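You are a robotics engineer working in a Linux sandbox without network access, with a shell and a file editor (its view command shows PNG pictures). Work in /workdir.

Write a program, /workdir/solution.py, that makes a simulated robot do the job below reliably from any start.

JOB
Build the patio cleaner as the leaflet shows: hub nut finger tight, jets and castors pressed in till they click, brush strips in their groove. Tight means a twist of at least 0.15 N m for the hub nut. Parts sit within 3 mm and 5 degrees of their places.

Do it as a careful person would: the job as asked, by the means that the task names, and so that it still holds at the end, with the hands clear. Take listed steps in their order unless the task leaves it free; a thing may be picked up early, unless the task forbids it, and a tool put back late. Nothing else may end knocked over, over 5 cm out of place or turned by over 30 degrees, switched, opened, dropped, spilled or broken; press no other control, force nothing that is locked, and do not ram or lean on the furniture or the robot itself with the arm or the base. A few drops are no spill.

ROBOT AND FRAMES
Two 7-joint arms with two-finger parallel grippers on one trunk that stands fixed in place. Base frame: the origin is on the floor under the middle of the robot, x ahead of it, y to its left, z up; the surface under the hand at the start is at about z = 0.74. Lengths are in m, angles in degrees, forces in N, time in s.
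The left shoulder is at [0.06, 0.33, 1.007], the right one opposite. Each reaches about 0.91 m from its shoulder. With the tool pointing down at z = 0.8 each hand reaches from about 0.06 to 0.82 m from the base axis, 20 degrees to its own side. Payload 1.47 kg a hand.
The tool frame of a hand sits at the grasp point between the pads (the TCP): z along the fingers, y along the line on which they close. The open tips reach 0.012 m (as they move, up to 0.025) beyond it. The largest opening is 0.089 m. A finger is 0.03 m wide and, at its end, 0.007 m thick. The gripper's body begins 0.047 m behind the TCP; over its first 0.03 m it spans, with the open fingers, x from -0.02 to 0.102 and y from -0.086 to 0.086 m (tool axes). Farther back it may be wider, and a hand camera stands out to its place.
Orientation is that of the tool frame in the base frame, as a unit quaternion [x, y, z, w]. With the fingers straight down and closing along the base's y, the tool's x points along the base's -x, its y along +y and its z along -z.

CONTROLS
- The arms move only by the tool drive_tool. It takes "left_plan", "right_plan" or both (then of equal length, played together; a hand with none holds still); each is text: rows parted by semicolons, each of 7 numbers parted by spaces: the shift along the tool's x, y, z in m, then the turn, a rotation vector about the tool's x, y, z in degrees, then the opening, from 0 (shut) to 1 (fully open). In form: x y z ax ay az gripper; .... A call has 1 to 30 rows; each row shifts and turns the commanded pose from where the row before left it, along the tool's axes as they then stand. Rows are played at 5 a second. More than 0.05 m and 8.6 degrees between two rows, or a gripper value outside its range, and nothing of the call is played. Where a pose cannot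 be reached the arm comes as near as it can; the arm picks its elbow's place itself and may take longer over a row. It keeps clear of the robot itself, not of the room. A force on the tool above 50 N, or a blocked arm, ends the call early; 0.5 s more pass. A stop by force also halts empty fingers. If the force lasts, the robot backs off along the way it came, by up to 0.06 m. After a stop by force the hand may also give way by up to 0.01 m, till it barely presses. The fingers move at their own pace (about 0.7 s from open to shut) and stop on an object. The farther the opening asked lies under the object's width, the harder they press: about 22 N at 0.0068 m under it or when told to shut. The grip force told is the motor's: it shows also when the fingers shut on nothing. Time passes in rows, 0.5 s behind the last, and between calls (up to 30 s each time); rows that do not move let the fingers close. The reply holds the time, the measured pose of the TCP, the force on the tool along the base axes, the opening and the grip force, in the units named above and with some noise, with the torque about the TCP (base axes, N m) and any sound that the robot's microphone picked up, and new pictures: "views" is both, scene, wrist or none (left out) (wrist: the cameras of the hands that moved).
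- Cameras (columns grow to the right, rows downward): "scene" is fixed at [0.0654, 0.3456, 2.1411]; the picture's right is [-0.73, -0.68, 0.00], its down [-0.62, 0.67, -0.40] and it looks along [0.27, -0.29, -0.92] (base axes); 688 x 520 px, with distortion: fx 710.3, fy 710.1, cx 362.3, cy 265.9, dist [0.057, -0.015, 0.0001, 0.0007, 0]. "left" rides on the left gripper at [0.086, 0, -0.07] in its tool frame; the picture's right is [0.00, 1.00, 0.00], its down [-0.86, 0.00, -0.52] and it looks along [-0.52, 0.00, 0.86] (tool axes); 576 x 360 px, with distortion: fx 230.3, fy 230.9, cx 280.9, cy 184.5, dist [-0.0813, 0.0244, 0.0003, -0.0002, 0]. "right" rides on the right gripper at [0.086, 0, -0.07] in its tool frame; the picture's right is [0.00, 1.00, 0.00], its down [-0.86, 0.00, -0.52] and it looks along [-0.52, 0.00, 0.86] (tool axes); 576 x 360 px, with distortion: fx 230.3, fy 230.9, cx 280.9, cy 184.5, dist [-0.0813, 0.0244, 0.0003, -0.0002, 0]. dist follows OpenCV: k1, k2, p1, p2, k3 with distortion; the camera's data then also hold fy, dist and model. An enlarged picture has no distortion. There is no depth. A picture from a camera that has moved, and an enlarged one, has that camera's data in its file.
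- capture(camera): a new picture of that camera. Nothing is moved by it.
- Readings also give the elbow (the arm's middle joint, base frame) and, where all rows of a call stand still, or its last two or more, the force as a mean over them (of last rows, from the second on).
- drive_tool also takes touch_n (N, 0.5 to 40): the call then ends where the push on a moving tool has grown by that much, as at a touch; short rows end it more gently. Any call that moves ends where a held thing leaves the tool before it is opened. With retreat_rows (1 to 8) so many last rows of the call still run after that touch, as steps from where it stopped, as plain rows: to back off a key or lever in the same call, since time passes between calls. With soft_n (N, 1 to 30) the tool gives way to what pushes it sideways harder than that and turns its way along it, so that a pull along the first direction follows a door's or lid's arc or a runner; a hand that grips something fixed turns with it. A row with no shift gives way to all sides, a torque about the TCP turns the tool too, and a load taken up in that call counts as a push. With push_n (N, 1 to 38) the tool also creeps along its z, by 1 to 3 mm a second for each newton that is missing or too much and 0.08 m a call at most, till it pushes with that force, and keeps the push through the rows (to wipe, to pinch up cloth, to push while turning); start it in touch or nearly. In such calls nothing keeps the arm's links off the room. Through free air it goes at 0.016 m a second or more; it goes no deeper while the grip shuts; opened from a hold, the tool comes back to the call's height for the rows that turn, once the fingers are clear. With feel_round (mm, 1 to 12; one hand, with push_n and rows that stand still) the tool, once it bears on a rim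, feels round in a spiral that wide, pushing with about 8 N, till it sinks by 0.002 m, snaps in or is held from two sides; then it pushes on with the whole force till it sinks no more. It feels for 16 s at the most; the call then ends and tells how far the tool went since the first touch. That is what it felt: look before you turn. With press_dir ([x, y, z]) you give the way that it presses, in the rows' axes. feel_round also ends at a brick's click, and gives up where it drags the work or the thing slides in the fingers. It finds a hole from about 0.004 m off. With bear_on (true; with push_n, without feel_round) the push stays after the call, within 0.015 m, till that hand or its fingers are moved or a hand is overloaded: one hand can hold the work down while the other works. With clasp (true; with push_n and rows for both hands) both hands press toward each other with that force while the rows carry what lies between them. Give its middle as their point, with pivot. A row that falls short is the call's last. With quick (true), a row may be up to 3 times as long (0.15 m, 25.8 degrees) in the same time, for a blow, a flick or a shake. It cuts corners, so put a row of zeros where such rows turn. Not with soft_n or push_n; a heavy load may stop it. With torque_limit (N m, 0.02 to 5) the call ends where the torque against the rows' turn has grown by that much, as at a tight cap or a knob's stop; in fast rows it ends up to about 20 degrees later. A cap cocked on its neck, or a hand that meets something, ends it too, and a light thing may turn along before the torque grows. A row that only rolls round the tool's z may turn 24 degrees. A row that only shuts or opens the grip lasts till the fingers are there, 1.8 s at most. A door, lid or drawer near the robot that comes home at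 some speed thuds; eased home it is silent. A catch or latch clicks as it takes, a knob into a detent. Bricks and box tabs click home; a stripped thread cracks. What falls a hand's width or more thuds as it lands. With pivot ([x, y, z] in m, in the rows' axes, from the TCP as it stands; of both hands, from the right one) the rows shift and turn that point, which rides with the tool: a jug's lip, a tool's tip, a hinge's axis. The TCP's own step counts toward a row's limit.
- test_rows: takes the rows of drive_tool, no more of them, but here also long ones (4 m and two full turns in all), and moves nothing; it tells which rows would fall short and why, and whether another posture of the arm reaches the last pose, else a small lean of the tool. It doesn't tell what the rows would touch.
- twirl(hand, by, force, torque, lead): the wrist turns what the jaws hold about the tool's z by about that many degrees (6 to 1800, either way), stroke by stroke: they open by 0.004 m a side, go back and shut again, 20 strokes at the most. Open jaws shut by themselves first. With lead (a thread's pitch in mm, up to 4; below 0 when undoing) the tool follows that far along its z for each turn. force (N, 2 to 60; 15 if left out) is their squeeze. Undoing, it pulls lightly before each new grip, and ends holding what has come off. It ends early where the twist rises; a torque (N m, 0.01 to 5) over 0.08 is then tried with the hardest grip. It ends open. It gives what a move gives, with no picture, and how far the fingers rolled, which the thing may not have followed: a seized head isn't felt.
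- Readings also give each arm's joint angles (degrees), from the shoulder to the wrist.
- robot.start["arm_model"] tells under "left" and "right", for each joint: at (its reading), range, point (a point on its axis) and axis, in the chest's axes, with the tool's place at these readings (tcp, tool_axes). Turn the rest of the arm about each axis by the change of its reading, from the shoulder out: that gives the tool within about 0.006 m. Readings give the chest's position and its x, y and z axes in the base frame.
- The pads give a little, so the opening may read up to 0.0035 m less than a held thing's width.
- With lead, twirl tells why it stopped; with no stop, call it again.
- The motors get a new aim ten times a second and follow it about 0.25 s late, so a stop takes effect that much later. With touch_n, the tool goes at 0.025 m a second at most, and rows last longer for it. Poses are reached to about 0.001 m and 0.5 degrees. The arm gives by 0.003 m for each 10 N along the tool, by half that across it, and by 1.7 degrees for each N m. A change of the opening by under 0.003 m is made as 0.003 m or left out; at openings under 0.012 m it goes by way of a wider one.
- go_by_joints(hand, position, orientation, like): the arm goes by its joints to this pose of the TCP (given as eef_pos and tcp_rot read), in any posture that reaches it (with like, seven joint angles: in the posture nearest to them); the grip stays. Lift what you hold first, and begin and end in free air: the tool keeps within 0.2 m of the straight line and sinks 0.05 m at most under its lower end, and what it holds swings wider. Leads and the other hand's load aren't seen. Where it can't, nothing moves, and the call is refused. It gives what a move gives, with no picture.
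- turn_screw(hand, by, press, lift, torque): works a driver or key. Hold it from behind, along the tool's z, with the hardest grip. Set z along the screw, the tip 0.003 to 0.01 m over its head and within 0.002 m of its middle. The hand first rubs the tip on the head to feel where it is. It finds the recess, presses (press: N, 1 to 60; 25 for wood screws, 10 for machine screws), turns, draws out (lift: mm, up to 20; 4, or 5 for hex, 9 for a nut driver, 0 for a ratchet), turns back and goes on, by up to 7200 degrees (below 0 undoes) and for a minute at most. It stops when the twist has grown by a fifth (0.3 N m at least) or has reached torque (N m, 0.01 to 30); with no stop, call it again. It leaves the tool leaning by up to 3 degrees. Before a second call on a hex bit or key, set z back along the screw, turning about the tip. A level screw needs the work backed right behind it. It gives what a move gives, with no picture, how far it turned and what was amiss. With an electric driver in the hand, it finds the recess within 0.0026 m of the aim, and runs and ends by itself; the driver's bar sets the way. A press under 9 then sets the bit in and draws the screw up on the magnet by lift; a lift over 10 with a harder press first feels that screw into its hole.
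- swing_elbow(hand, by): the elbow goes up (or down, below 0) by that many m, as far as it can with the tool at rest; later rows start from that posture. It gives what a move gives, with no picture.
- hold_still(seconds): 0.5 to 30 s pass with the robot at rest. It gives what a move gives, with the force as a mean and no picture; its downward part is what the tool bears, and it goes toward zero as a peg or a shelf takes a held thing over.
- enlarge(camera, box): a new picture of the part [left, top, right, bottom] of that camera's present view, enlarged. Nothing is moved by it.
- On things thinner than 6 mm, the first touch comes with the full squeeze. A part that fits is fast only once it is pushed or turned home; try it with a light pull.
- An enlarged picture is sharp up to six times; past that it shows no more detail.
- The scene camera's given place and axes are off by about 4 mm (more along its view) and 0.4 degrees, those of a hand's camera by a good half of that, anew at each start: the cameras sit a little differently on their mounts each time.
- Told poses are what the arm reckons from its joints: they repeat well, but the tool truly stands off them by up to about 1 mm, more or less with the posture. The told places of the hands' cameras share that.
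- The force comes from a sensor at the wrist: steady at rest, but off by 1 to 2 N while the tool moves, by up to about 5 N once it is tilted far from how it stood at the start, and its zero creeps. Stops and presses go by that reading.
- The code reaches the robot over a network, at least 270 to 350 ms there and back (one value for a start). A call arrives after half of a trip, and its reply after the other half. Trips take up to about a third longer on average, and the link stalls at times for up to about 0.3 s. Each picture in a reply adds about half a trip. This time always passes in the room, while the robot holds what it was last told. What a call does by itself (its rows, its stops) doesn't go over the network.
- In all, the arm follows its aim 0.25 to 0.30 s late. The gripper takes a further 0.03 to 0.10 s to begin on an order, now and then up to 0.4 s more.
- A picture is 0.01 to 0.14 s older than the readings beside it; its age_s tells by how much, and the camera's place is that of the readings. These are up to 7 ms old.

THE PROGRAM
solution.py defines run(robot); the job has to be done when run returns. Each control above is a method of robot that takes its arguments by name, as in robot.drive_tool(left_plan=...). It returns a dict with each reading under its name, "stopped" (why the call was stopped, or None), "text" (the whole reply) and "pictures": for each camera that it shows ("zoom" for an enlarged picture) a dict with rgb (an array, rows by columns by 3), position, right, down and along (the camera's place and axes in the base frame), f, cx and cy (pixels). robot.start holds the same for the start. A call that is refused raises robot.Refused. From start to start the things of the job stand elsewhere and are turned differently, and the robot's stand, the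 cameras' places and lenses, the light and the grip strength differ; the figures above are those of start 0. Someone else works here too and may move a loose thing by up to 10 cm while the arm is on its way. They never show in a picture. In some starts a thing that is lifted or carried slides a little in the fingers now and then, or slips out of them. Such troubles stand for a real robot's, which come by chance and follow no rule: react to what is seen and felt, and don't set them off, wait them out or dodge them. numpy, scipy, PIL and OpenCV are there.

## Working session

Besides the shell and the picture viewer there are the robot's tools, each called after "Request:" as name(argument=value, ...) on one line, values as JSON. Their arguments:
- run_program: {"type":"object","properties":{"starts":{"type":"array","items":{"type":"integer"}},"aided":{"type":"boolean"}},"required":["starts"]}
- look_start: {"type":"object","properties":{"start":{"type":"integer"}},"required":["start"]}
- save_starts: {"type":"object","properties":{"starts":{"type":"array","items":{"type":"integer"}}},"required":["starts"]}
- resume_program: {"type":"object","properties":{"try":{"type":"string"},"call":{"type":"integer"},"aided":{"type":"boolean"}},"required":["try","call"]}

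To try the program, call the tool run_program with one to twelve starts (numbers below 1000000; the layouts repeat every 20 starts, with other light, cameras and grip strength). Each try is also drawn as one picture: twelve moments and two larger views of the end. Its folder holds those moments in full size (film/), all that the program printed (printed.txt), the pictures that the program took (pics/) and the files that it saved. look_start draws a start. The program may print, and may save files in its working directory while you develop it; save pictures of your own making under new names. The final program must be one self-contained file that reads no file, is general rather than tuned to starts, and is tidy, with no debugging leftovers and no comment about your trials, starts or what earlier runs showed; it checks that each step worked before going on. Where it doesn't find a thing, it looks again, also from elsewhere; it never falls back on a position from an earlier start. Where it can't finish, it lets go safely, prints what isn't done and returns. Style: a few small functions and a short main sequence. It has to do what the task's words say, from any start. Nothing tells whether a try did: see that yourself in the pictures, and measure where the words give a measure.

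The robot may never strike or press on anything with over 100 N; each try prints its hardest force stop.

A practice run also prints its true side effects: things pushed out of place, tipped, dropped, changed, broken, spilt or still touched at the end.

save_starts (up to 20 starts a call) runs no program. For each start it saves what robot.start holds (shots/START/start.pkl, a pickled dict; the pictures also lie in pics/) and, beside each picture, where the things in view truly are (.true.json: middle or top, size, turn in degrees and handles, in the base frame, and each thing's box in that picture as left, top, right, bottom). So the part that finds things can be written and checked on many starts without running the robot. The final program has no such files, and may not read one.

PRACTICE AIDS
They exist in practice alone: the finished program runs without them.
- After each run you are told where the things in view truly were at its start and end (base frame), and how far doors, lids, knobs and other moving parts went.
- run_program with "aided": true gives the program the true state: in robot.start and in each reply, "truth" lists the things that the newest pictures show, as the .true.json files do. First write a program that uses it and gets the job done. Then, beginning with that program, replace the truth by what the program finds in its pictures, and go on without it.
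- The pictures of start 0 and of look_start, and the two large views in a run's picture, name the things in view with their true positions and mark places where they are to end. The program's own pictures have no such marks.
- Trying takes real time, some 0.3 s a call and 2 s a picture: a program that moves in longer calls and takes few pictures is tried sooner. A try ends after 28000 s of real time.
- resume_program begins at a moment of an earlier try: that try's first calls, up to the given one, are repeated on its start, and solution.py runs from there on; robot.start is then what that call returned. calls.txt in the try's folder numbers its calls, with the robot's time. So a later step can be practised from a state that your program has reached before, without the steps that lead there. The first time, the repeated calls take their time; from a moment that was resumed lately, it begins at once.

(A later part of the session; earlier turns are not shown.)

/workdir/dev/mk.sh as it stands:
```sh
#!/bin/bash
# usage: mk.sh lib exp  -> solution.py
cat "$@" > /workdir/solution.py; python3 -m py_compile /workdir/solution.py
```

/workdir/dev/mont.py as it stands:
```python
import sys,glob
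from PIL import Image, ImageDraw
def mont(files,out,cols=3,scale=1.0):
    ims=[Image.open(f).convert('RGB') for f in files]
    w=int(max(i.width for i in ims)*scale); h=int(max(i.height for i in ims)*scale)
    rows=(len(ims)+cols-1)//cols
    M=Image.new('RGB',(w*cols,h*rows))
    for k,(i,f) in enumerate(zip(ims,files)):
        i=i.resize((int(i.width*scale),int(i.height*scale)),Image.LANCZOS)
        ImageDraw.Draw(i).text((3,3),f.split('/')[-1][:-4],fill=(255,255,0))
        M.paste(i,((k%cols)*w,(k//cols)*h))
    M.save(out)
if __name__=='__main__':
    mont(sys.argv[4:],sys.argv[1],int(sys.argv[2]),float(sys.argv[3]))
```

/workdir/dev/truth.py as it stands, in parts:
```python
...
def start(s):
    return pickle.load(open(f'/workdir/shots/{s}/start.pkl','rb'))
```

View /workdir/pics/a.png

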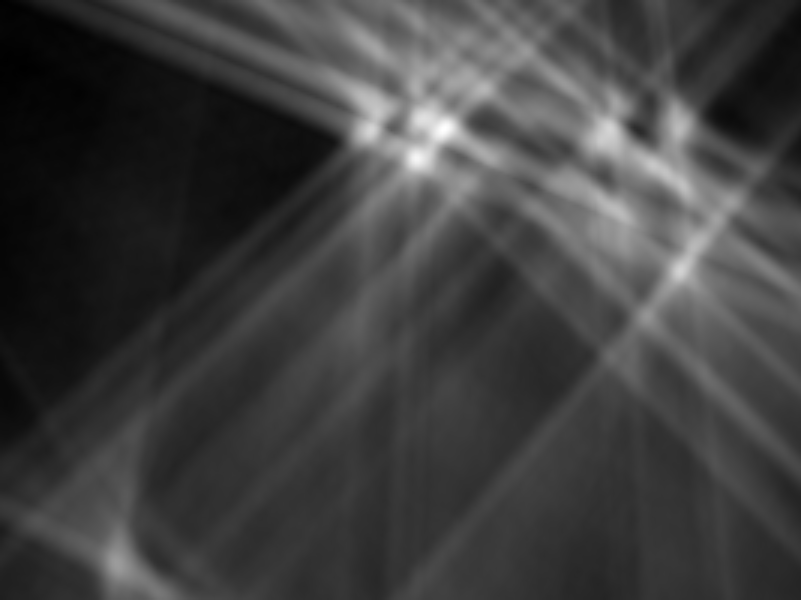

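```bash
cd /workdir; cat > dev/lib1.py <<'E'
import numpy as np, cv2, pickle
from PIL import Image
from scipy.spatial.transform import Rotation as Rot
np.set_printoptions(precision=4, suppress=True, linewidth=220)
UP = np.array([0, 0, 1.0])
wrap = lambda a: (a + 180) % 360 - 180
azim = lambda v: np.degrees(np.arctan2(v[1], v[0]))
Rz = lambda a: Rot.from_euler('z', a, degrees=True).as_matrix()
CAM_R = np.array([[0, 1, 0], [-0.856, 0, -0.517], [-0.517, 0, 0.856]]).T
CAM_P = np.array([0.0855, 0, -0.0695])

def down_R(yaw, tilt=0.0):
    return Rz(yaw) @ np.diag([1.0, -1, -1]) @ Rot.from_euler('y', -tilt, degrees=True).as_matrix()
def tip(w): return np.sqrt(0.055 ** 2 - (w / 2 - 0.009) ** 2) - 0.030

class Hand:
    def __init__(s, robot, side):
        s.r, s.side = robot, side
        s.sign = 1 if side == 'left' else -1
        s.shoulder = np.array([0.06, 0.33 * s.sign, 1.007])
        s.take(robot.start); s.open = s.w / 0.089
        s.cp, s.cR = s.p, s.R
        if s.g > 5: s.open = 0
        ref = azim(s.p - s.shoulder) + s.sign * s.q[6]
        s.yaw = ref + wrap(azim(s.R[:, 1]) + 90 - ref)
    def take(s, r):
        s.last = r
        s.p = np.array(r[s.side + '_eef_pos']); s.R = Rot.from_quat(r[s.side + '_tcp_rot']).as_matrix()
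        s.w = r[s.side + '_grip_width']; s.F = np.array(r[s.side + '_ft_force']); s.T = np.array(r[s.side + '_torque'])
        s.q = np.array(r[s.side + '_joint angles']); s.g = r[s.side + '_gripper_force']
        return r
    def sync(s):
        s.cp, s.cR = s.p, s.R
        s.yaw += wrap(azim(s.R[:, 1]) + 90 - s.yaw)
    def show(s, tag=''):
        extra = [l for l in s.last['text'].split('\n') if not l.startswith(('left_', 'right_', 'chest', 't:')) and 'joints allow' not in l]
        print(tag, 't', s.last['t'], 'p', s.p, 'err', np.round((s.p - s.cp) * 1000, 1), 'yaw %.1f' % s.yaw, 'w', s.w, 'g', s.g, 'F', s.F, 'T', s.T, 'q', s.q.round().astype(int), s.last['stopped'] or '', extra or '')
    def rows(s, p, R, step=0.04, ang=8.0):
        p = np.array(p, float)
        ref = azim(p - s.shoulder)
        y0 = s.yaw; y1 = ref + wrap(azim(R[:, 1]) + 90 - ref)
        if abs(wrap(y1 - y0)) < 15: y1 = y0 + wrap(y1 - y0)
        A = Rz(-y0) @ s.cR; rv = Rot.from_matrix(A.T @ Rz(-y1) @ R).as_rotvec()
        n = int(max(1, np.ceil(np.linalg.norm(p - s.cp) / step), np.ceil((np.hypot(np.degrees(np.linalg.norm(rv)), y1 - y0)) / ang)))
        Rs = [Rz(y0 + (y1 - y0) * i / n) @ A @ Rot.from_rotvec(rv * i / n).as_matrix() for i in range(n + 1)]
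        return [[*(a.T @ (p - s.cp) / n), *Rot.from_matrix(a.T @ b).as_rotvec(degrees=True), s.open] for a, b in zip(Rs, Rs[1:])]
    def drive(s, rows, **kw):
        for i in range(0, len(rows), 30):
            txt = '; '.join(' '.join('%.5f' % v for v in r) for r in rows[i:i + 30])
            s.take(s.r.drive_tool(**{s.side + '_plan': txt}, **kw))
            for r in rows[i:i + 30]:
                s.cp = s.cp + s.cR @ r[:3]; s.cR = s.cR @ Rot.from_rotvec(r[3:6], degrees=True).as_matrix()
                s.yaw += wrap(azim(s.cR[:, 1]) + 90 - s.yaw)
            if s.last['stopped'] or 'push_n' in kw or np.linalg.norm(s.p - s.cp) > 0.004:
                s.sync(); break
        return s.last
    def go(s, p, R=None, step=0.04, ang=8.0, **kw):
        return s.drive(s.rows(p, s.cR if R is None else R, step, ang), **kw)
    def by(s, d, **kw): return s.go(s.cp + d, **kw)
    def grip(s, width, n=1):
        s.open = float(np.clip(width / 0.089, 0, 1))
        return s.drive([[0] * 6 + [s.open]] * n)
    def still(s, n=3, **kw):
        return s.drive([[0] * 6 + [s.open]] * n, **kw)
    def call(s, name, **kw):
        s.take(getattr(s.r, name)(hand=s.side, **kw)); s.sync(); return s.last
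    def over(s, p, R, z=0.9):
        s.go([*s.cp[:2], max(z, s.cp[2])]); s.go([*p[:2], z], R)

def project(c, P):
    d = np.atleast_2d(P) - c['position']
    z = d @ c['along']; x = d @ c['right'] / z; y = d @ c['down'] / z
    if 'dist' in c:
        k1, k2, p1, p2, k3 = c['dist']; r2 = x * x + y * y; g = 1 + k1 * r2 + k2 * r2 * r2
        x, y = x * g + 2 * p1 * x * y + p2 * (r2 + 2 * x * x), y * g + p1 * (r2 + 2 * y * y) + 2 * p2 * x * y
    return np.stack([c['f'] * x + c['cx'], c.get('fy', c['f']) * y + c['cy']], -1)

CAMS = {}
def cam_of(robot, name):
    if name not in CAMS:
        CAMS[name] = robot.start['pictures'].get(name) if name in robot.start['pictures'] else robot.capture(camera=name)['pictures'][name]
    return CAMS[name]
def cam_now(robot, hand):
    c = dict(cam_of(robot, hand.side))
    c['position'] = hand.p + hand.R @ CAM_P
    c['right'], c['down'], c['along'] = (hand.R @ CAM_R).T
    return c
def save(name, pic, hand=None):
    Image.fromarray(pic['rgb']).save(name + '.png')
    d = dict(pic)
    if hand: d['tp'], d['tR'], d['w'] = hand.p, hand.R, hand.w
    pickle.dump(d, open(name + '.pkl', 'wb'))
NP = [0]
def zoom(robot, hand, P, k, name, tell=''):
    c = cam_of(robot, 'scene') if hand == 'scene' else cam_now(robot, hand)
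    H, W = c['rgb'].shape[:2]
    u, v = project(c, P)[0]; w, h = W / k / 2, H / k / 2
    u = np.clip(u, w, W - w); v = np.clip(v, h, H - h)
    r = robot.enlarge(camera='scene' if hand == 'scene' else hand.side, box=[int(u - w), int(v - h), int(u + w), int(v + h)])
    NP[0] += 1
    save('p%02d_%s' % (NP[0], name), r['pictures']['zoom'], None if hand == 'scene' else hand)
    for t in r.get('truth', []):
        if tell and tell in t['name'] and np.linalg.norm(np.array(t['centre']) - P) < 0.08: print('   TRUE', name, t['name'], t['centre'], t['yaw'], t['tilt'], t['foot_top_z'])
    return r
def true(robot, name): return [t for t in robot.start['truth'] if name in t['name']]
E
cat > dev/e3.py <<'E'

def run(robot):
    print(type(robot.start['truth']), robot.start['truth'][:2] if isinstance(robot.start['truth'], list) else robot.start['truth'])
    L, H = Hand(robot, 'left'), Hand(robot, 'right')
    D = np.array([0.545, 0.05, 0.75])
    L.go([0.3, 0.45, 1.0], down_R(20)); L.show('L'); L.call('swing_elbow', by=0.3); L.show('L')
    H.call('swing_elbow', by=0.3); H.show('R')
    H.go([0.45, -0.2, 0.95], down_R(30)); H.show('R')
    H.call('swing_elbow', by=0.3); H.show('R')
    def stack(name, P, dia, h, yaw, yaw2, foot):
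        R = down_R(yaw); H.grip(dia + 0.02)
        H.over(P, R); H.go([*P[:2], 0.75 + 0.025 + 0.012]); H.show('pre')
        H.go([*P[:2], 0.75 + 0.025 + 0.002], touch_n=5); H.show('low')
        H.grip(0); H.show('gripped')
        H.by([0, 0, 0.08]); zoom(robot, H, H.p - [0, 0, 0.02], 4, name + '_held', name)
        H.over(D, down_R(yaw2), 0.87); H.go([*D[:2], 0.808 + 0.027 + 0.01]); H.show('above')
        zoom(robot, H, H.p - [0, 0, 0.035], 3, name + '_above', name)
        H.go([*D[:2], foot + 0.027 - 0.004], step=0.004, touch_n=6); H.show('down')
        H.still(3); H.show('still')
        zoom(robot, H, H.p - [0, 0, 0.025], 4, name + '_down', name)
    def leave(name, dia):
        H.grip(dia + 0.012); H.show('open'); H.by([0, 0, 0.07]); zoom(robot, H, D + [0, 0, 0.03], 3, name + '_left', name)
    stack('bearing', np.array([0.42, -0.115]), 0.032, 0.01, 30, 30, 0.755); leave('bearing', 0.032)
    stack('sleeve', np.array([0.439, -0.271]), 0.022, 0.01, 30, 30, 0.765); leave('sleeve', 0.022)
    stack('bar', np.array([0.477, -0.2]), 0.029, 0.016, 90, 90, 0.775); leave('bar', 0.029)
    stack('nut', np.array([0.39, -0.166]), 0.028, 0.013, 0, 30, 0.79)
    for i in range(3):
        H.call('twirl', by=720, force=15, torque=0.25, lead=1.5); H.show('twirl')
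        zoom(robot, H, D + [0, 0, 0.05], 4, 'nut_tw', 'nut')
E
dev/mk.sh dev/lib1.py dev/e3.py
```

```text
(no output)
```

Request:
run_program(starts=[7], aided=true)

```text
start 7: the program ran to its end; ended at 267 s after 80 calls; force stops 0; side effects: none; picture: runs/005_start7/film.png
truly, at the start (base frame, m): ball bearing middle [0.42, -0.115, 0.755], turned -90.0 degrees; nylon sleeve middle [0.439, -0.271, 0.755], turned -1.0 degrees; spray bar middle [0.477, -0.2, 0.758], turned -90.0 degrees; brush strip middle [0.389, 0.3, 0.764], turned 124.0 degrees; brush strip middle [0.495, 0.29, 0.766], turned -90.0 degrees; brush strip middle [0.557, 0.29, 0.766], turned -90.0 degrees; brush strip middle [0.618, 0.369, 0.766], turned 95.0 degrees; hub nut middle [0.39, -0.166, 0.757], turned 53.0 degrees; water jet middle [0.67, -0.134, 0.759], turned 42.0 degrees; water jet middle [0.538, -0.24, 0.759], turned -163.0 degrees; ball castor middle [0.704, -0.001, 0.753], turned -7.0 degrees; ball castor middle [0.518, -0.108, 0.764], turned 177.0 degrees; ball castor middle [0.667, -0.203, 0.763], turned -152.0 degrees; ball castor middle [0.669, -0.282, 0.763], turned -176.0 degrees; cleaner deck middle [0.545, 0.05, 0.779], turned -90.0 degrees; cleaner job board middle [0.525, 0.05, 0.754], turned -90.0 degrees
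truly, at the end (base frame, m): ball bearing middle [0.544, 0.047, 0.765], turned -96.0 degrees; nylon sleeve middle [0.544, 0.047, 0.775], turned -14.0 degrees; spray bar middle [0.544, 0.047, 0.788], turned -100.0 degrees; brush strip middle [0.388, 0.3, 0.764], turned 124.0 degrees; brush strip middle [0.495, 0.29, 0.766], turned -90.0 degrees; brush strip middle [0.557, 0.29, 0.766], turned -90.0 degrees; brush strip middle [0.618, 0.369, 0.766], turned 95.0 degrees; hub nut middle [0.544, 0.047, 0.804], turned 68.0 degrees; water jet middle [0.67, -0.134, 0.759], turned 42.0 degrees; water jet middle [0.538, -0.24, 0.759], turned -163.0 degrees; ball castor middle [0.704, -0.001, 0.753], turned -7.0 degrees; ball castor middle [0.518, -0.108, 0.764], turned 177.0 degrees; ball castor middle [0.667, -0.203, 0.763], turned -152.0 degrees; ball castor middle [0.669, -0.282, 0.763], turned -176.0 degrees; cleaner deck middle [0.544, 0.047, 0.779], turned -101.0 degrees; cleaner job board middle [0.525, 0.05, 0.754], turned -90.0 degrees
 ] yaw 90.0 w 0.0413 g 0.1 F [-0.1  0.6  0.1] T [-0.09 -0.02  0.02] q [ 38  38   0  90   0  52 -52]  
   TRUE bar_left spray bar [0.545, 0.051, 0.788] -90.0 0 [0.78, 0.796]
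pre t 93.7 p [ 0.3891 -0.1666  0.7873] err [-0.9 -0.6  0.3] yaw 0.0 w 0.0479 g 0.1 F [-0.4  0.3  0.2] T [-0.04 -0.07  0.01] q [ 34   2  -8 150   0  28  26]  
low t 95.0 p [ 0.3893 -0.1665  0.7775] err [-0.7 -0.5  0.5] yaw 0.0 w 0.0479 g 0.1 F [-0.2  0.6 -0.2] T [-0.09 -0.03  0.01] q [ 34   3  -8 150   1  26  26]  
gripped t 96.5 p [ 0.3892 -0.1666  0.7773] err [-0.8 -0.6  0.3] yaw 0.0 w 0.028 g 28.3 F [-0.3  0.5 -0.2] T [-0.08 -0.03  0.02] q [ 34   3  -8 150   1  26  26]  
   TRUE nut_held hub nut [0.39, -0.166, 0.837] 53.0 0 [0.831, 0.844]
above t 103.6 p [0.5446 0.0493 0.8467] err [-0.4 -0.7  1.7] yaw 30.0 w 0.0276 g 27.4 F [-0.6  0.8  0. ] T [-0.13 -0.09  0.  ] q [40 35 -2 89  2 56  7]  
   TRUE nut_above hub nut [0.546, 0.049, 0.824] 77.0 0 [0.818, 0.831]
down t 106.1 p [0.5446 0.0484 0.8332] err [0. 0. 0.] yaw 30.1 w 0.0276 g 27.8 F [-0.2  0.4  0.5] T [-0.07 -0.05  0.01] q [40 36 -2 90  2 55  7] stopped in row 5 (right hand): the force on the tool changed by as much as was asked; the commanded pose now lies on the row's line, as far along as the tool got ["stopped in row 5 (right hand): the force on the tool changed by as much as was asked; the commanded pose now lies on the row's line, as far along as the tool got"]
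still t 107.5 p [0.5446 0.0484 0.8332] err [0. 0. 0.] yaw 30.1 w 0.0276 g 28.3 F [0.  0.8 0. ] T [-0.12 -0.03  0.01] q [40 36 -2 90  2 55  7]  
   TRUE nut_down hub nut [0.545, 0.049, 0.813] 78.0 0 [0.806, 0.82]
twirl t 157.8 p [0.5454 0.0491 0.8305] err [0. 0. 0.] yaw 29.5 w 0.0416 g 0.1 F [-0.2  0.4 -0.7] T [-0.06 -0.03  0.01] q [33 37  7 89 -6 55 12]  ['fingers rolled: 720.0', 'strokes: 6']
   TRUE nut_tw hub nut [0.545, 0.049, 0.81] 77.0 0 [0.803, 0.816]
twirl t 208.9 p [0.5453 0.0488 0.828 ] err [0. 0. 0.] yaw 29.2 w 0.0416 g 0.1 F [ 0.3  0.4 -0.6] T [-0.07  0.04  0.  ] q [31 37  9 88 -8 56 14]  ['fingers rolled: 720.0', 'strokes: 6']
   TRUE nut_tw hub nut [0.545, 0.048, 0.807] 73.0 0 [0.8, 0.813]
twirl t 266.6 p [0.544  0.048  0.8252] err [0. 0. 0.] yaw 32.5 w 0.042 g 0.2 F [ 0.1  0.5 -0.4] T [-0.07  0.01  0.01] q [ 30  37  11  89 -10  55  12] the twist at the wrist rose to the torque asked for ['fingers rolled: 710.0', 'strokes: 7', 'stopped: the twist at the wrist rose to the torque asked for']
   TRUE nut_tw hub nut [0.544, 0.047, 0.804] 68.0 0 [0.797, 0.81]
```

```bash
cd /workdir; cat > dev/last.sh <<'E'
#!/bin/bash
cd /workdir; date; d=$(ls -d runs/* | tail -1); echo $d; cut -c1-${1:-520} $d/printed.txt; ls $d/p[0-9]*.png >/dev/null 2>&1 && python3 dev/mont.py pics/a.png ${2:-4} ${3:-0.85} $d/p[0-9]*.png
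E
chmod +x dev/last.sh; dev/last.sh
```

```text
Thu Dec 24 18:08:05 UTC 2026
runs/005_start7
<class 'list'> [{'name': 'ball bearing', 'centre': [0.42, -0.115, 0.755], 'size': [0.032, 0.032, 0.01], 'yaw': -90.0, 'tilt': 0, 'foot_top_z': [0.75, 0.76]}, {'name': 'nylon sleeve', 'centre': [0.439, -0.271, 0.755], 'size': [0.022, 0.021, 0.01], 'yaw': -1.0, 'tilt': 0, 'foot_top_z': [0.75, 0.76]}]
L t 5.9 p [0.3002 0.45   0.9994] err [ 0.2 -0.  -0.6] yaw 20.0 w 0.0889 g 0.1 F [ 0.   0.2 -0.2] T [-0.02  0.    0.  ] q [  4 -47 -23 146 -16  78  11]  
L t 7.4 p [0.3004 0.4497 0.9994] err [0. 0. 0.] yaw 19.8 w 0.0889 g 0.0 F [-0.1  0.4  0.1] T [-0.06 -0.03  0.  ] q [-20 -43  -5 147  -3  75  -3]  ['left hand out of reach, approached as far as the arm can: row 1']
R t 8.8 p [ 0.4183 -0.1977  1.0801] err [0. 0. 0.] yaw 180.0 w 0.0889 g 0.1 F [ 0.   0.3 -0.1] T [-0.03 -0.01  0.01] q [  60  -23  -32  117  -12   83 -148]  ['right hand out of reach, approached as far as the arm can: row 1']
R t 13.4 p [ 0.4502 -0.1999  0.949 ] err [ 0.2  0.1 -1. ] yaw 30.0 w 0.0889 g 0.0 F [0.4 0.7 0.5] T [-0.11  0.04  0.01] q [ 36 -10 -17 131  -3  59  -9]  
R t 14.5 p [ 0.4499 -0.2004  0.9488] err [0. 0. 0.] yaw 30.3 w 0.0889 g 0.1 F [0.1 0.8 0.1] T [-0.12  0.01  0.  ] q [ 36 -10 -17 131  -3  59  -9]  ['right hand out of reach, approached as far as the arm can: row 1']
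pre t 19.8 p [ 0.4207 -0.1151  0.7875] err [ 0.7 -0.1  0.5] yaw 30.0 w 0.0522 g 0.1 F [-0.3  0.6 -0.1] T [-0.08 -0.05  0.  ] q [ 40  10  -9 139   2  32  -1]  
low t 21.1 p [ 0.4203 -0.1152  0.7771] err [ 0.3 -0.2  0.1] yaw 30.0 w 0.0522 g 0.0 F [0.  0.5 0.3] T [-0.07 -0.01  0.01] q [ 40  11  -8 139   3  30  -1]  
gripped t 22.5 p [ 0.4202 -0.1153  0.777 ] err [ 0.2 -0.3  0. ] yaw 30.0 w 0.0318 g 27.8 F [-0.2  0.6  0.1] T [-0.09  0.    0.01] q [ 40  11  -8 139   3  30  -1]  
   TRUE bearing_held ball bearing [0.42, -0.115, 0.835] -90.0 0 [0.83, 0.84]
above t 28.5 p [0.5459 0.0492 0.8447] err [ 0.9 -0.8 -0.3] yaw 30.0 w 0.0318 g 27.8 F [-0.2  0.3 -0.8] T [-0.04 -0.03  0.  ] q [44 36 -8 88  5 57  5]  
   TRUE bearing_above ball bearing [0.546, 0.049, 0.823] -90.0 0 [0.818, 0.828]
down t 31.4 p [0.5459 0.0493 0.8237] err [0. 0. 0.] yaw 29.8 w 0.0318 g 27.7 F [-0.1  0.3  0.4] T [-0.04 -0.01  0.  ] q [44 37 -7 89  5 54  5] stopped in row 7 (right hand): the force on the tool changed by as much as was asked; the commanded pose now lies on the row's line, as far along as the tool got ["stopped in row 7 (right hand): the force on the tool changed by as much as was asked; the commanded pose now lies on the row's line, as far along as the tool got"]
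still t 32.8 p [0.5459 0.0493 0.8237] err [0. 0. 0.] yaw 29.8 w 0.0318 g 28.5 F [-0.3  0.2 -0.1] T [-0.04 -0.02  0.01] q [44 37 -7 89  5 54  5]  
   TRUE bearing_down ball bearing [0.546, 0.049, 0.802] -90.0 0 [0.797, 0.807]
open t 34.7 p [0.5459 0.0493 0.8236] err [ 0.   0.  -0.1] yaw 29.8 w 0.0441 g 0.0 F [-0.1  0.2 -0.2] T [-0.03 -0.01  0.  ] q [44 37 -7 89  5 54  5]  
   TRUE bearing_left ball bearing [0.545, 0.05, 0.765] -85.0 0 [0.76, 0.77]
pre t 43.6 p [ 0.4389 -0.2709  0.7864] err [-0.1  0.1 -0.6] yaw 30.0 w 0.0409 g 0.0 F [-0.1  0.3  0. ] T [-0.04 -0.02  0.01] q [ 27   4 -18 147   2  29 -23]  
low t 44.8 p [ 0.4391 -0.271   0.7766] err [ 0.1  0.  -0.4] yaw 30.0 w 0.0409 g 0.1 F [-0.4  0.4  0.1] T [-0.06 -0.06  0.  ] q [ 27   6 -18 147   4  27 -24]  
gripped t 46.2 p [ 0.4391 -0.2709  0.7768] err [ 0.1  0.1 -0.2] yaw 30.0 w 0.0213 g 28.3 F [-0.4  0.5  0.5] T [-0.05 -0.06  0.  ] q [ 27   6 -18 147   4  27 -24]  
   TRUE sleeve_held nylon sleeve [0.44, -0.271, 0.835] -1.0 0 [0.83, 0.84]
above t 54.4 p [0.5454 0.0503 0.8453] err [0.4 0.3 0.3] yaw 30.0 w 0.0217 g 28.2 F [-0.2  0.6  0.3] T [-0.08 -0.03  0.  ] q [44 35 -7 88  5 56  5]  
   TRUE sleeve_above nylon sleeve [0.545, 0.051, 0.824] -12.0 0 [0.819, 0.829]
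down t 57.4 p [0.5455 0.0506 0.8224] err [0. 0. 0.] yaw 30.0 w 0.0213 g 27.8 F [-0.1  0.5 -0.2] T [-0.06 -0.02  0.  ] q [43 37 -7 89  5 54  5] stopped in row 8 (right hand): the force on the tool changed by as much as was asked; the commanded pose now lies on the row's line, as far along as the tool got ["stopped in row 8 (right hand): the force on the tool changed by as much as was asked; the commanded pose now lies on the row's line, as far along as the tool got"]
still t 58.9 p [0.5457 0.0506 0.8228] err [0.2 0.  0.4] yaw 30.0 w 0.0213 g 27.5 F [-0.2  0.6  0. ] T [-0.08 -0.03  0.  ] q [43 37 -7 89  5 54  5]  
   TRUE sleeve_down nylon sleeve [0.545, 0.051, 0.802] -9.0 7 [0.795, 0.809]
open t 60.7 p [0.5457 0.0506 0.8228] err [0.2 0.  0.4] yaw 30.0 w 0.0343 g 0.0 F [-0.2  0.7 -0.1] T [-0.09 -0.03  0.  ] q [43 37 -7 89  5 54  5]  
   TRUE sleeve_left nylon sleeve [0.545, 0.05, 0.775] -3.0 0 [0.77, 0.78]
pre t 68.8 p [ 0.4767 -0.2002  0.7879] err [-0.3 -0.2  0.9] yaw 90.0 w 0.0493 g 0.1 F [-0.4  0.7  0.2] T [-0.1  -0.07  0.01] q [ 24  12  -7 136   2  33 -74]  
low t 70.1 p [ 0.4767 -0.2001  0.7781] err [-0.3 -0.1  1.1] yaw 90.0 w 0.0493 g 0.1 F [-0.2  0.6 -0.2] T [-0.08 -0.04  0.01] q [ 24  14  -6 136   3  31 -75]  
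gripped t 71.6 p [ 0.4765 -0.2002  0.778 ] err [-0.5 -0.2  1. ] yaw 90.0 w 0.0283 g 28.2 F [-0.3  0.9  0. ] T [-0.13 -0.07  0.02] q [ 24  14  -6 136   3  31 -75]  
   TRUE bar_held spray bar [0.476, -0.2, 0.839] -90.0 0 [0.831, 0.847]
above t 77.8 p [0.5447 0.0501 0.8451] err [-0.3  0.1  0.1] yaw 90.0 w 0.0283 g 28.3 F [-0.2  0.6 -2.1] T [-0.09 -0.04  0.01] q [ 39  35  -1  88   0  56 -52]  
   TRUE bar_above spray bar [0.545, 0.051, 0.826] -90.0 0 [0.817, 0.834]
down t 81.7 p [0.5449 0.0502 0.808 ] err [0. 0. 0.] yaw 90.0 w 0.0283 g 27.6 F [-0.2  0.2 -0.2] T [-0.09  0.01  0.01] q [ 38  38   0  90   0  52 -52] stopped in row 12 (right hand): the force on the tool changed by as much as was asked; the commanded pose now lies on the row's line, as far along as the tool got ["stopped in row 12 (right hand): the force on the tool changed by as much as was asked; the commanded pose now lies on the row's line, as far along as the tool got"]
still t 83.1 p [0.5449 0.0503 0.808 ] err [0.  0.1 0. ] yaw 90.0 w 0.0283 g 27.6 F [-0.2  0.6  0. ] T [-0.11 -0.01  0.01] q [ 38  38   0  90   0  52 -52]  
   TRUE bar_down spray bar [0.545, 0.051, 0.788] -90.0 0 [0.78, 0.797]
open t 84.9 p [0.5442 0.05   0.808 ] err [-0.7 -0.2  0. ] yaw 90.0 w 0.0413 g 0.1 F [-0.1  0.6  0.1] T [-0.09 -0.02  0.02] q [ 38  38   0  90   0  52 -52]  
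   TRUE bar_left spray bar [0.545, 0.051, 0.788] -90.0 0 [0.78, 0.796]
pre t 93.7 p [ 0.3891 -0.1666  0.7873] err [-0.9 -0.6  0.3] yaw 0.0 w 0.0479 g 0.1 F [-0.4  0.3  0.2] T [-0.04 -0.07  0.01] q [ 34   2  -8 150   0  28  26]  
low t 95.0 p [ 0.3893 -0.1665  0.7775] err [-0.7 -0.5  0.5] yaw 0.0 w 0.0479 g 0.1 F [-0.2  0.6 -0.2] T [-0.09 -0.03  0.01] q [ 34   3  -8 150   1  26  26]  
gripped t 96.5 p [ 0.3892 -0.1666  0.7773] err [-0.8 -0.6  0.3] yaw 0.0 w 0.028 g 28.3 F [-0.3  0.5 -0.2] T [-0.08 -0.03  0.02] q [ 34   3  -8 150   1  26  26]  
   TRUE nut_held hub nut [0.39, -0.166, 0.837] 53.0 0 [0.831, 0.844]
above t 103.6 p [0.5446 0.0493 0.8467] err [-0.4 -0.7  1.7] yaw 30.0 w 0.0276 g 27.4 F [-0.6  0.8  0. ] T [-0.13 -0.09  0.  ] q [40 35 -2 89  2 56  7]  
   TRUE nut_above hub nut [0.546, 0.049, 0.824] 77.0 0 [0.818, 0.831]
down t 106.1 p [0.5446 0.0484 0.8332] err [0. 0. 0.] yaw 30.1 w 0.0276 g 27.8 F [-0.2  0.4  0.5] T [-0.07 -0.05  0.01] q [40 36 -2 90  2 55  7] stopped in row 5 (right hand): the force on the tool changed by as much as was asked; the commanded pose now lies on the row's line, as far along as the tool got ["stopped in row 5 (right hand): the force on the tool changed by as much as was asked; the commanded pose now lies on the row's line, as far along as the tool got"]
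still t 107.5 p [0.5446 0.0484 0.8332] err [0. 0. 0.] yaw 30.1 w 0.0276 g 28.3 F [0.  0.8 0. ] T [-0.12 -0.03  0.01] q [40 36 -2 90  2 55  7]  
   TRUE nut_down hub nut [0.545, 0.049, 0.813] 78.0 0 [0.806, 0.82]
twirl t 157.8 p [0.5454 0.0491 0.8305] err [0. 0. 0.] yaw 29.5 w 0.0416 g 0.1 F [-0.2  0.4 -0.7] T [-0.06 -0.03  0.01] q [33 37  7 89 -6 55 12]  ['fingers rolled: 720.0', 'strokes: 6']
   TRUE nut_tw hub nut [0.545, 0.049, 0.81] 77.0 0 [0.803, 0.816]
twirl t 208.9 p [0.5453 0.0488 0.828 ] err [0. 0. 0.] yaw 29.2 w 0.0416 g 0.1 F [ 0.3  0.4 -0.6] T [-0.07  0.04  0.  ] q [31 37  9 88 -8 56 14]  ['fingers rolled: 720.0', 'strokes: 6']
   TRUE nut_tw hub nut [0.545, 0.048, 0.807] 73.0 0 [0.8, 0.813]
twirl t 266.6 p [0.544  0.048  0.8252] err [0. 0. 0.] yaw 32.5 w 0.042 g 0.2 F [ 0.1  0.5 -0.4] T [-0.07  0.01  0.01] q [ 30  37  11  89 -10  55  12] the twist at the wrist rose to the torque asked for ['fingers rolled: 710.0', 'strokes: 7', 'stopped: the twist at the wrist rose to the torque asked for']
   TRUE nut_tw hub nut [0.544, 0.047, 0.804] 68.0 0 [0.797, 0.81]
```

View /workdir/pics/a.png

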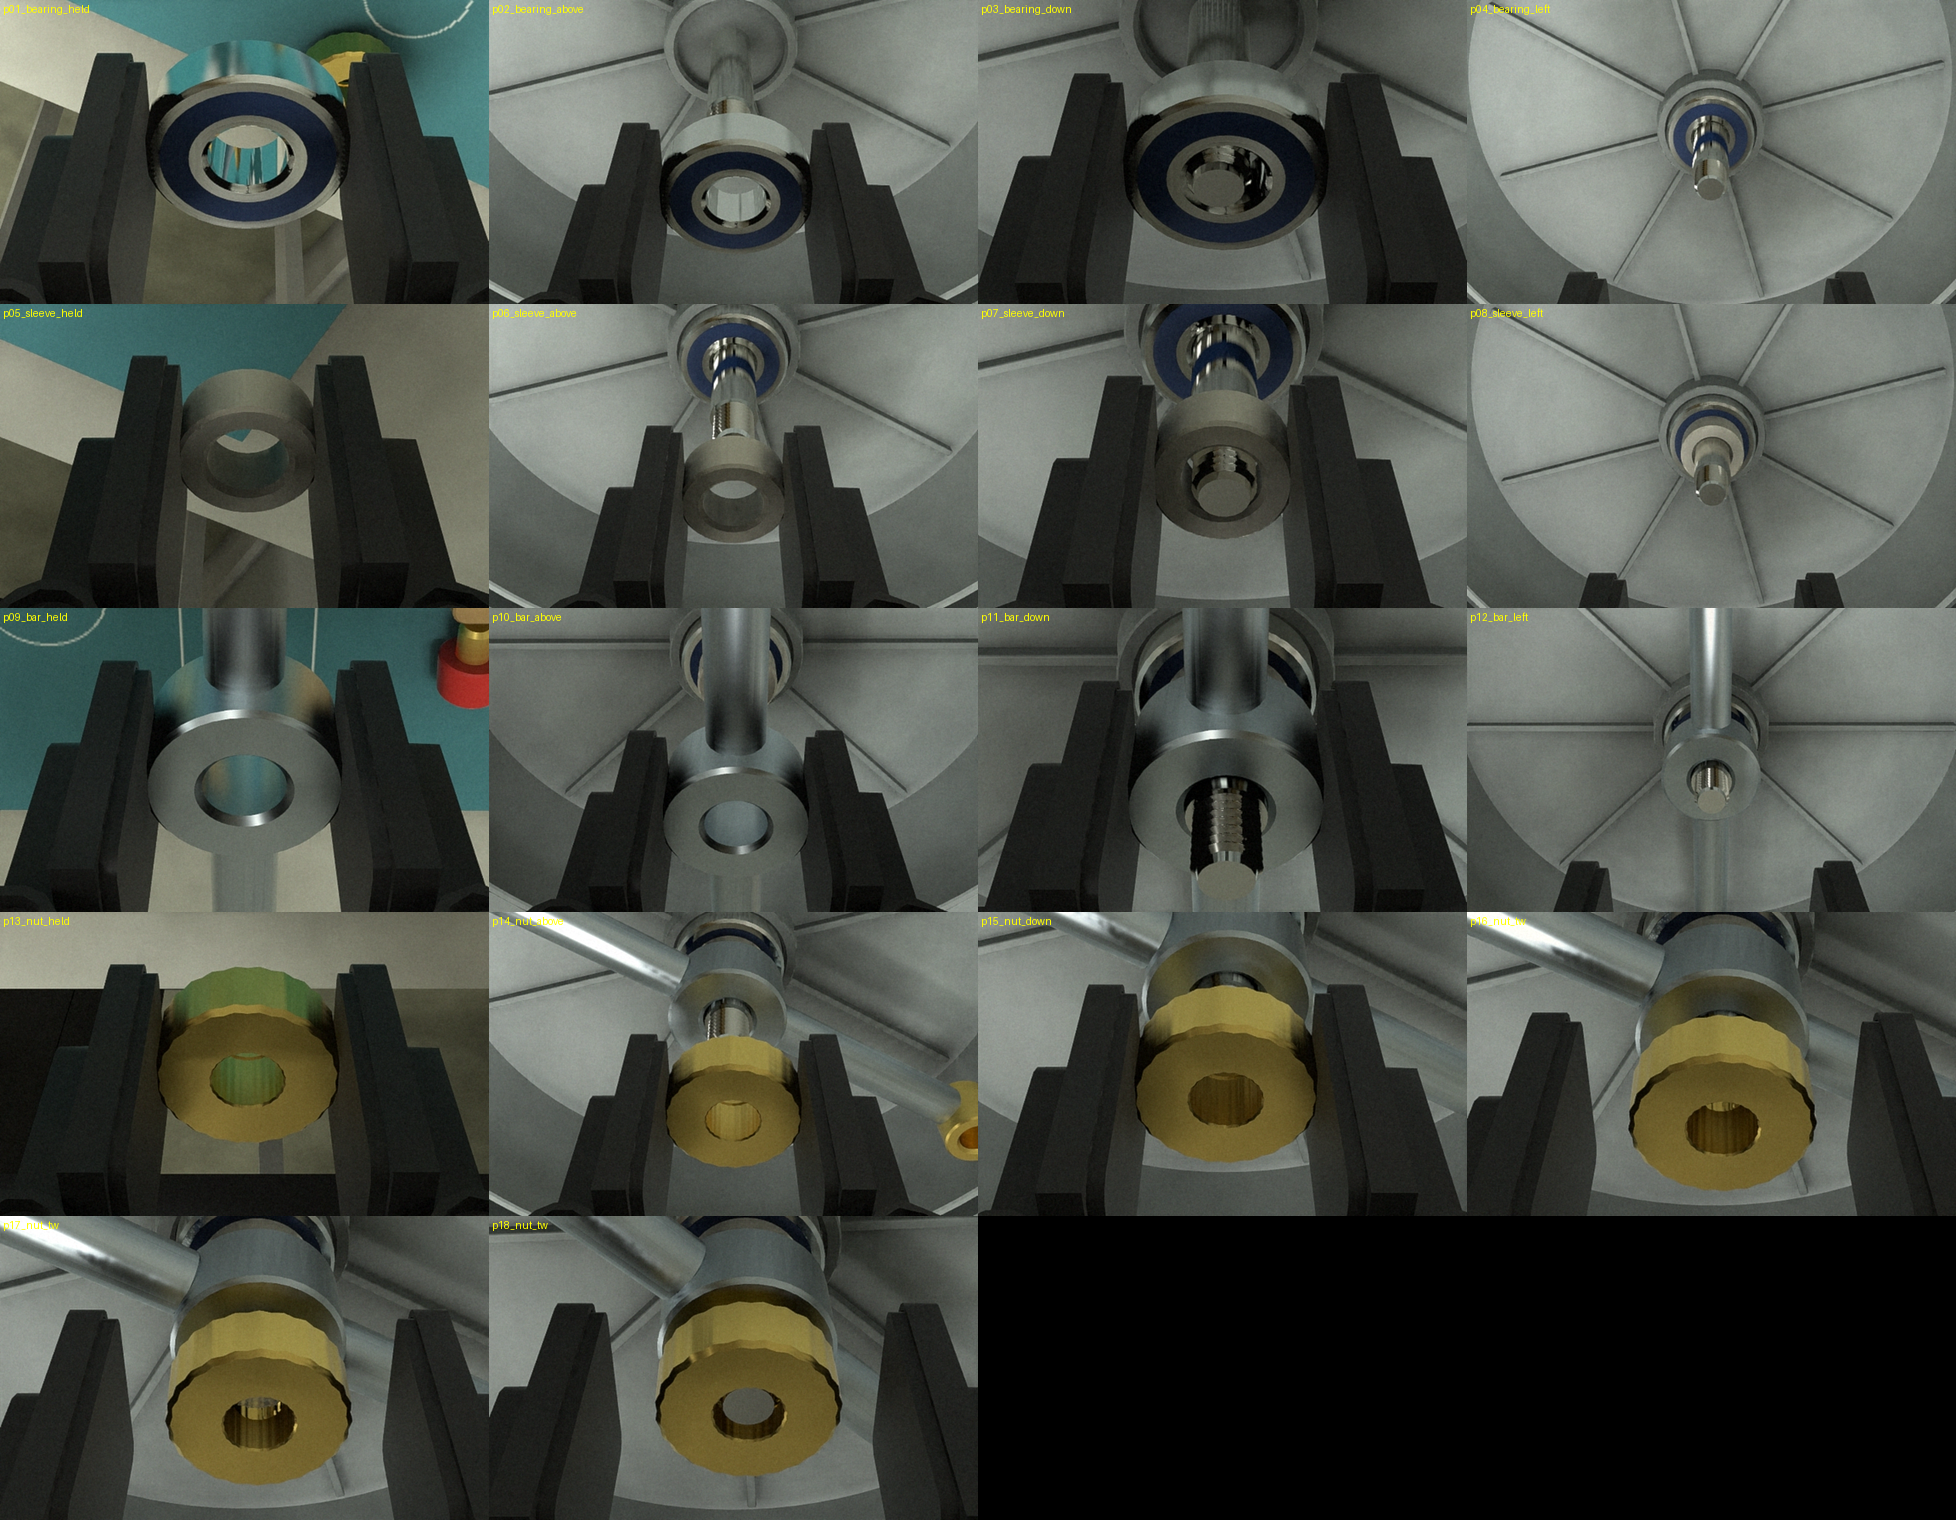

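```bash
cd /workdir; sed -i "s/s.last\['stopped'\] or '', extra or '')/[e[:110] for e in extra] or '')/" dev/lib1.py; cat > dev/e4.py <<'E'

def run(robot):
    L, H = Hand(robot, 'left'), Hand(robot, 'right')
    D = np.array([0.445, 0.0, 0.75])
    L.go([0.35, 0.42, 1.0], down_R(20))
    H.go([0.45, -0.2, 0.95], down_R(30)); H.call('swing_elbow', by=0.3)
    P = D + [0.078, -0.217, 0.017]
    H.grip(0.045); H.over(P, down_R(45), 0.86)
    zoom(robot, H, P + [0, 0, 0.015], 5, 'castor_rack')
    H.go(P + [0, 0, 0.025 + 0.003]); H.grip(0); H.show('grip')
    H.by([0, 0, 0.06]); zoom(robot, H, H.p - [0, 0, 0.02], 4, 'held', 'castor')
    Q = D + [-0.0962, -0.0962, 0.042]
    H.over(Q, down_R(45), 0.86); H.go(Q + [0, 0, 0.028 + 0.02]); H.show('above')
    zoom(robot, H, Q + [0, 0, 0.015], 4, 'above', 'c')
    H.go(Q + [0, 0, 0.028 + 0.012]); H.show('in')
    for i in range(12):
        H.drive([[0, 0, 0.0015, 0, 0, 0, 0]] + [[0] * 7] * 2); H.show('step')
        if i % 4 == 3: zoom(robot, H, Q + [0, 0, 0.015], 3, 'step', 'c'); zoom(robot, 'scene', D, 3, 'sc', 'deck')
    H.grip(0.045); H.show('open'); H.by([0, 0, 0.06]); zoom(robot, H, Q, 4, 'left', 'c')
    H.go([0.35, -0.42, 1.0], down_R(0))
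    # strip
    c = D[:2] + [0.010, 0.258]; cv = -81 + 90
    m = c + 0.0121 * np.array([np.cos(np.radians(cv)), np.sin(np.radians(cv))])
    L.grip(0.03); L.over(m, down_R(cv - 90), 0.86); zoom(robot, L, np.r_[m, 0.766], 2, 'strip', 'strip')
    L.go([*m, 0.75 + 0.025 + 0.013]); L.grip(0); L.show('grip')
    L.by([0, 0, 0.07]); zoom(robot, L, L.p - [0, 0, 0.02], 1.5, 'strip_held', 'strip')
    G = D + [0, 0.111, 0.042]
    L.over(G, down_R(0), 0.86); L.go(G + [0, 0, 0.038 + 0.005]); L.show('above')
    zoom(robot, L, G, 1.5, 'strip_above', 'strip')
    for i in range(9):
        L.drive([[0, 0, 0.002, 0, 0, 0, 0]] + [[0] * 7] * 2); L.show('step')
        if L.F[2] > 15: break
    zoom(robot, L, G, 1.5, 'strip_in', 'strip')
    L.grip(0.025); L.by([0, 0, 0.06]); zoom(robot, L, G, 2, 'strip_left', 'strip')
E
dev/mk.sh dev/lib1.py dev/e4.py
```

```text
(no output)
```

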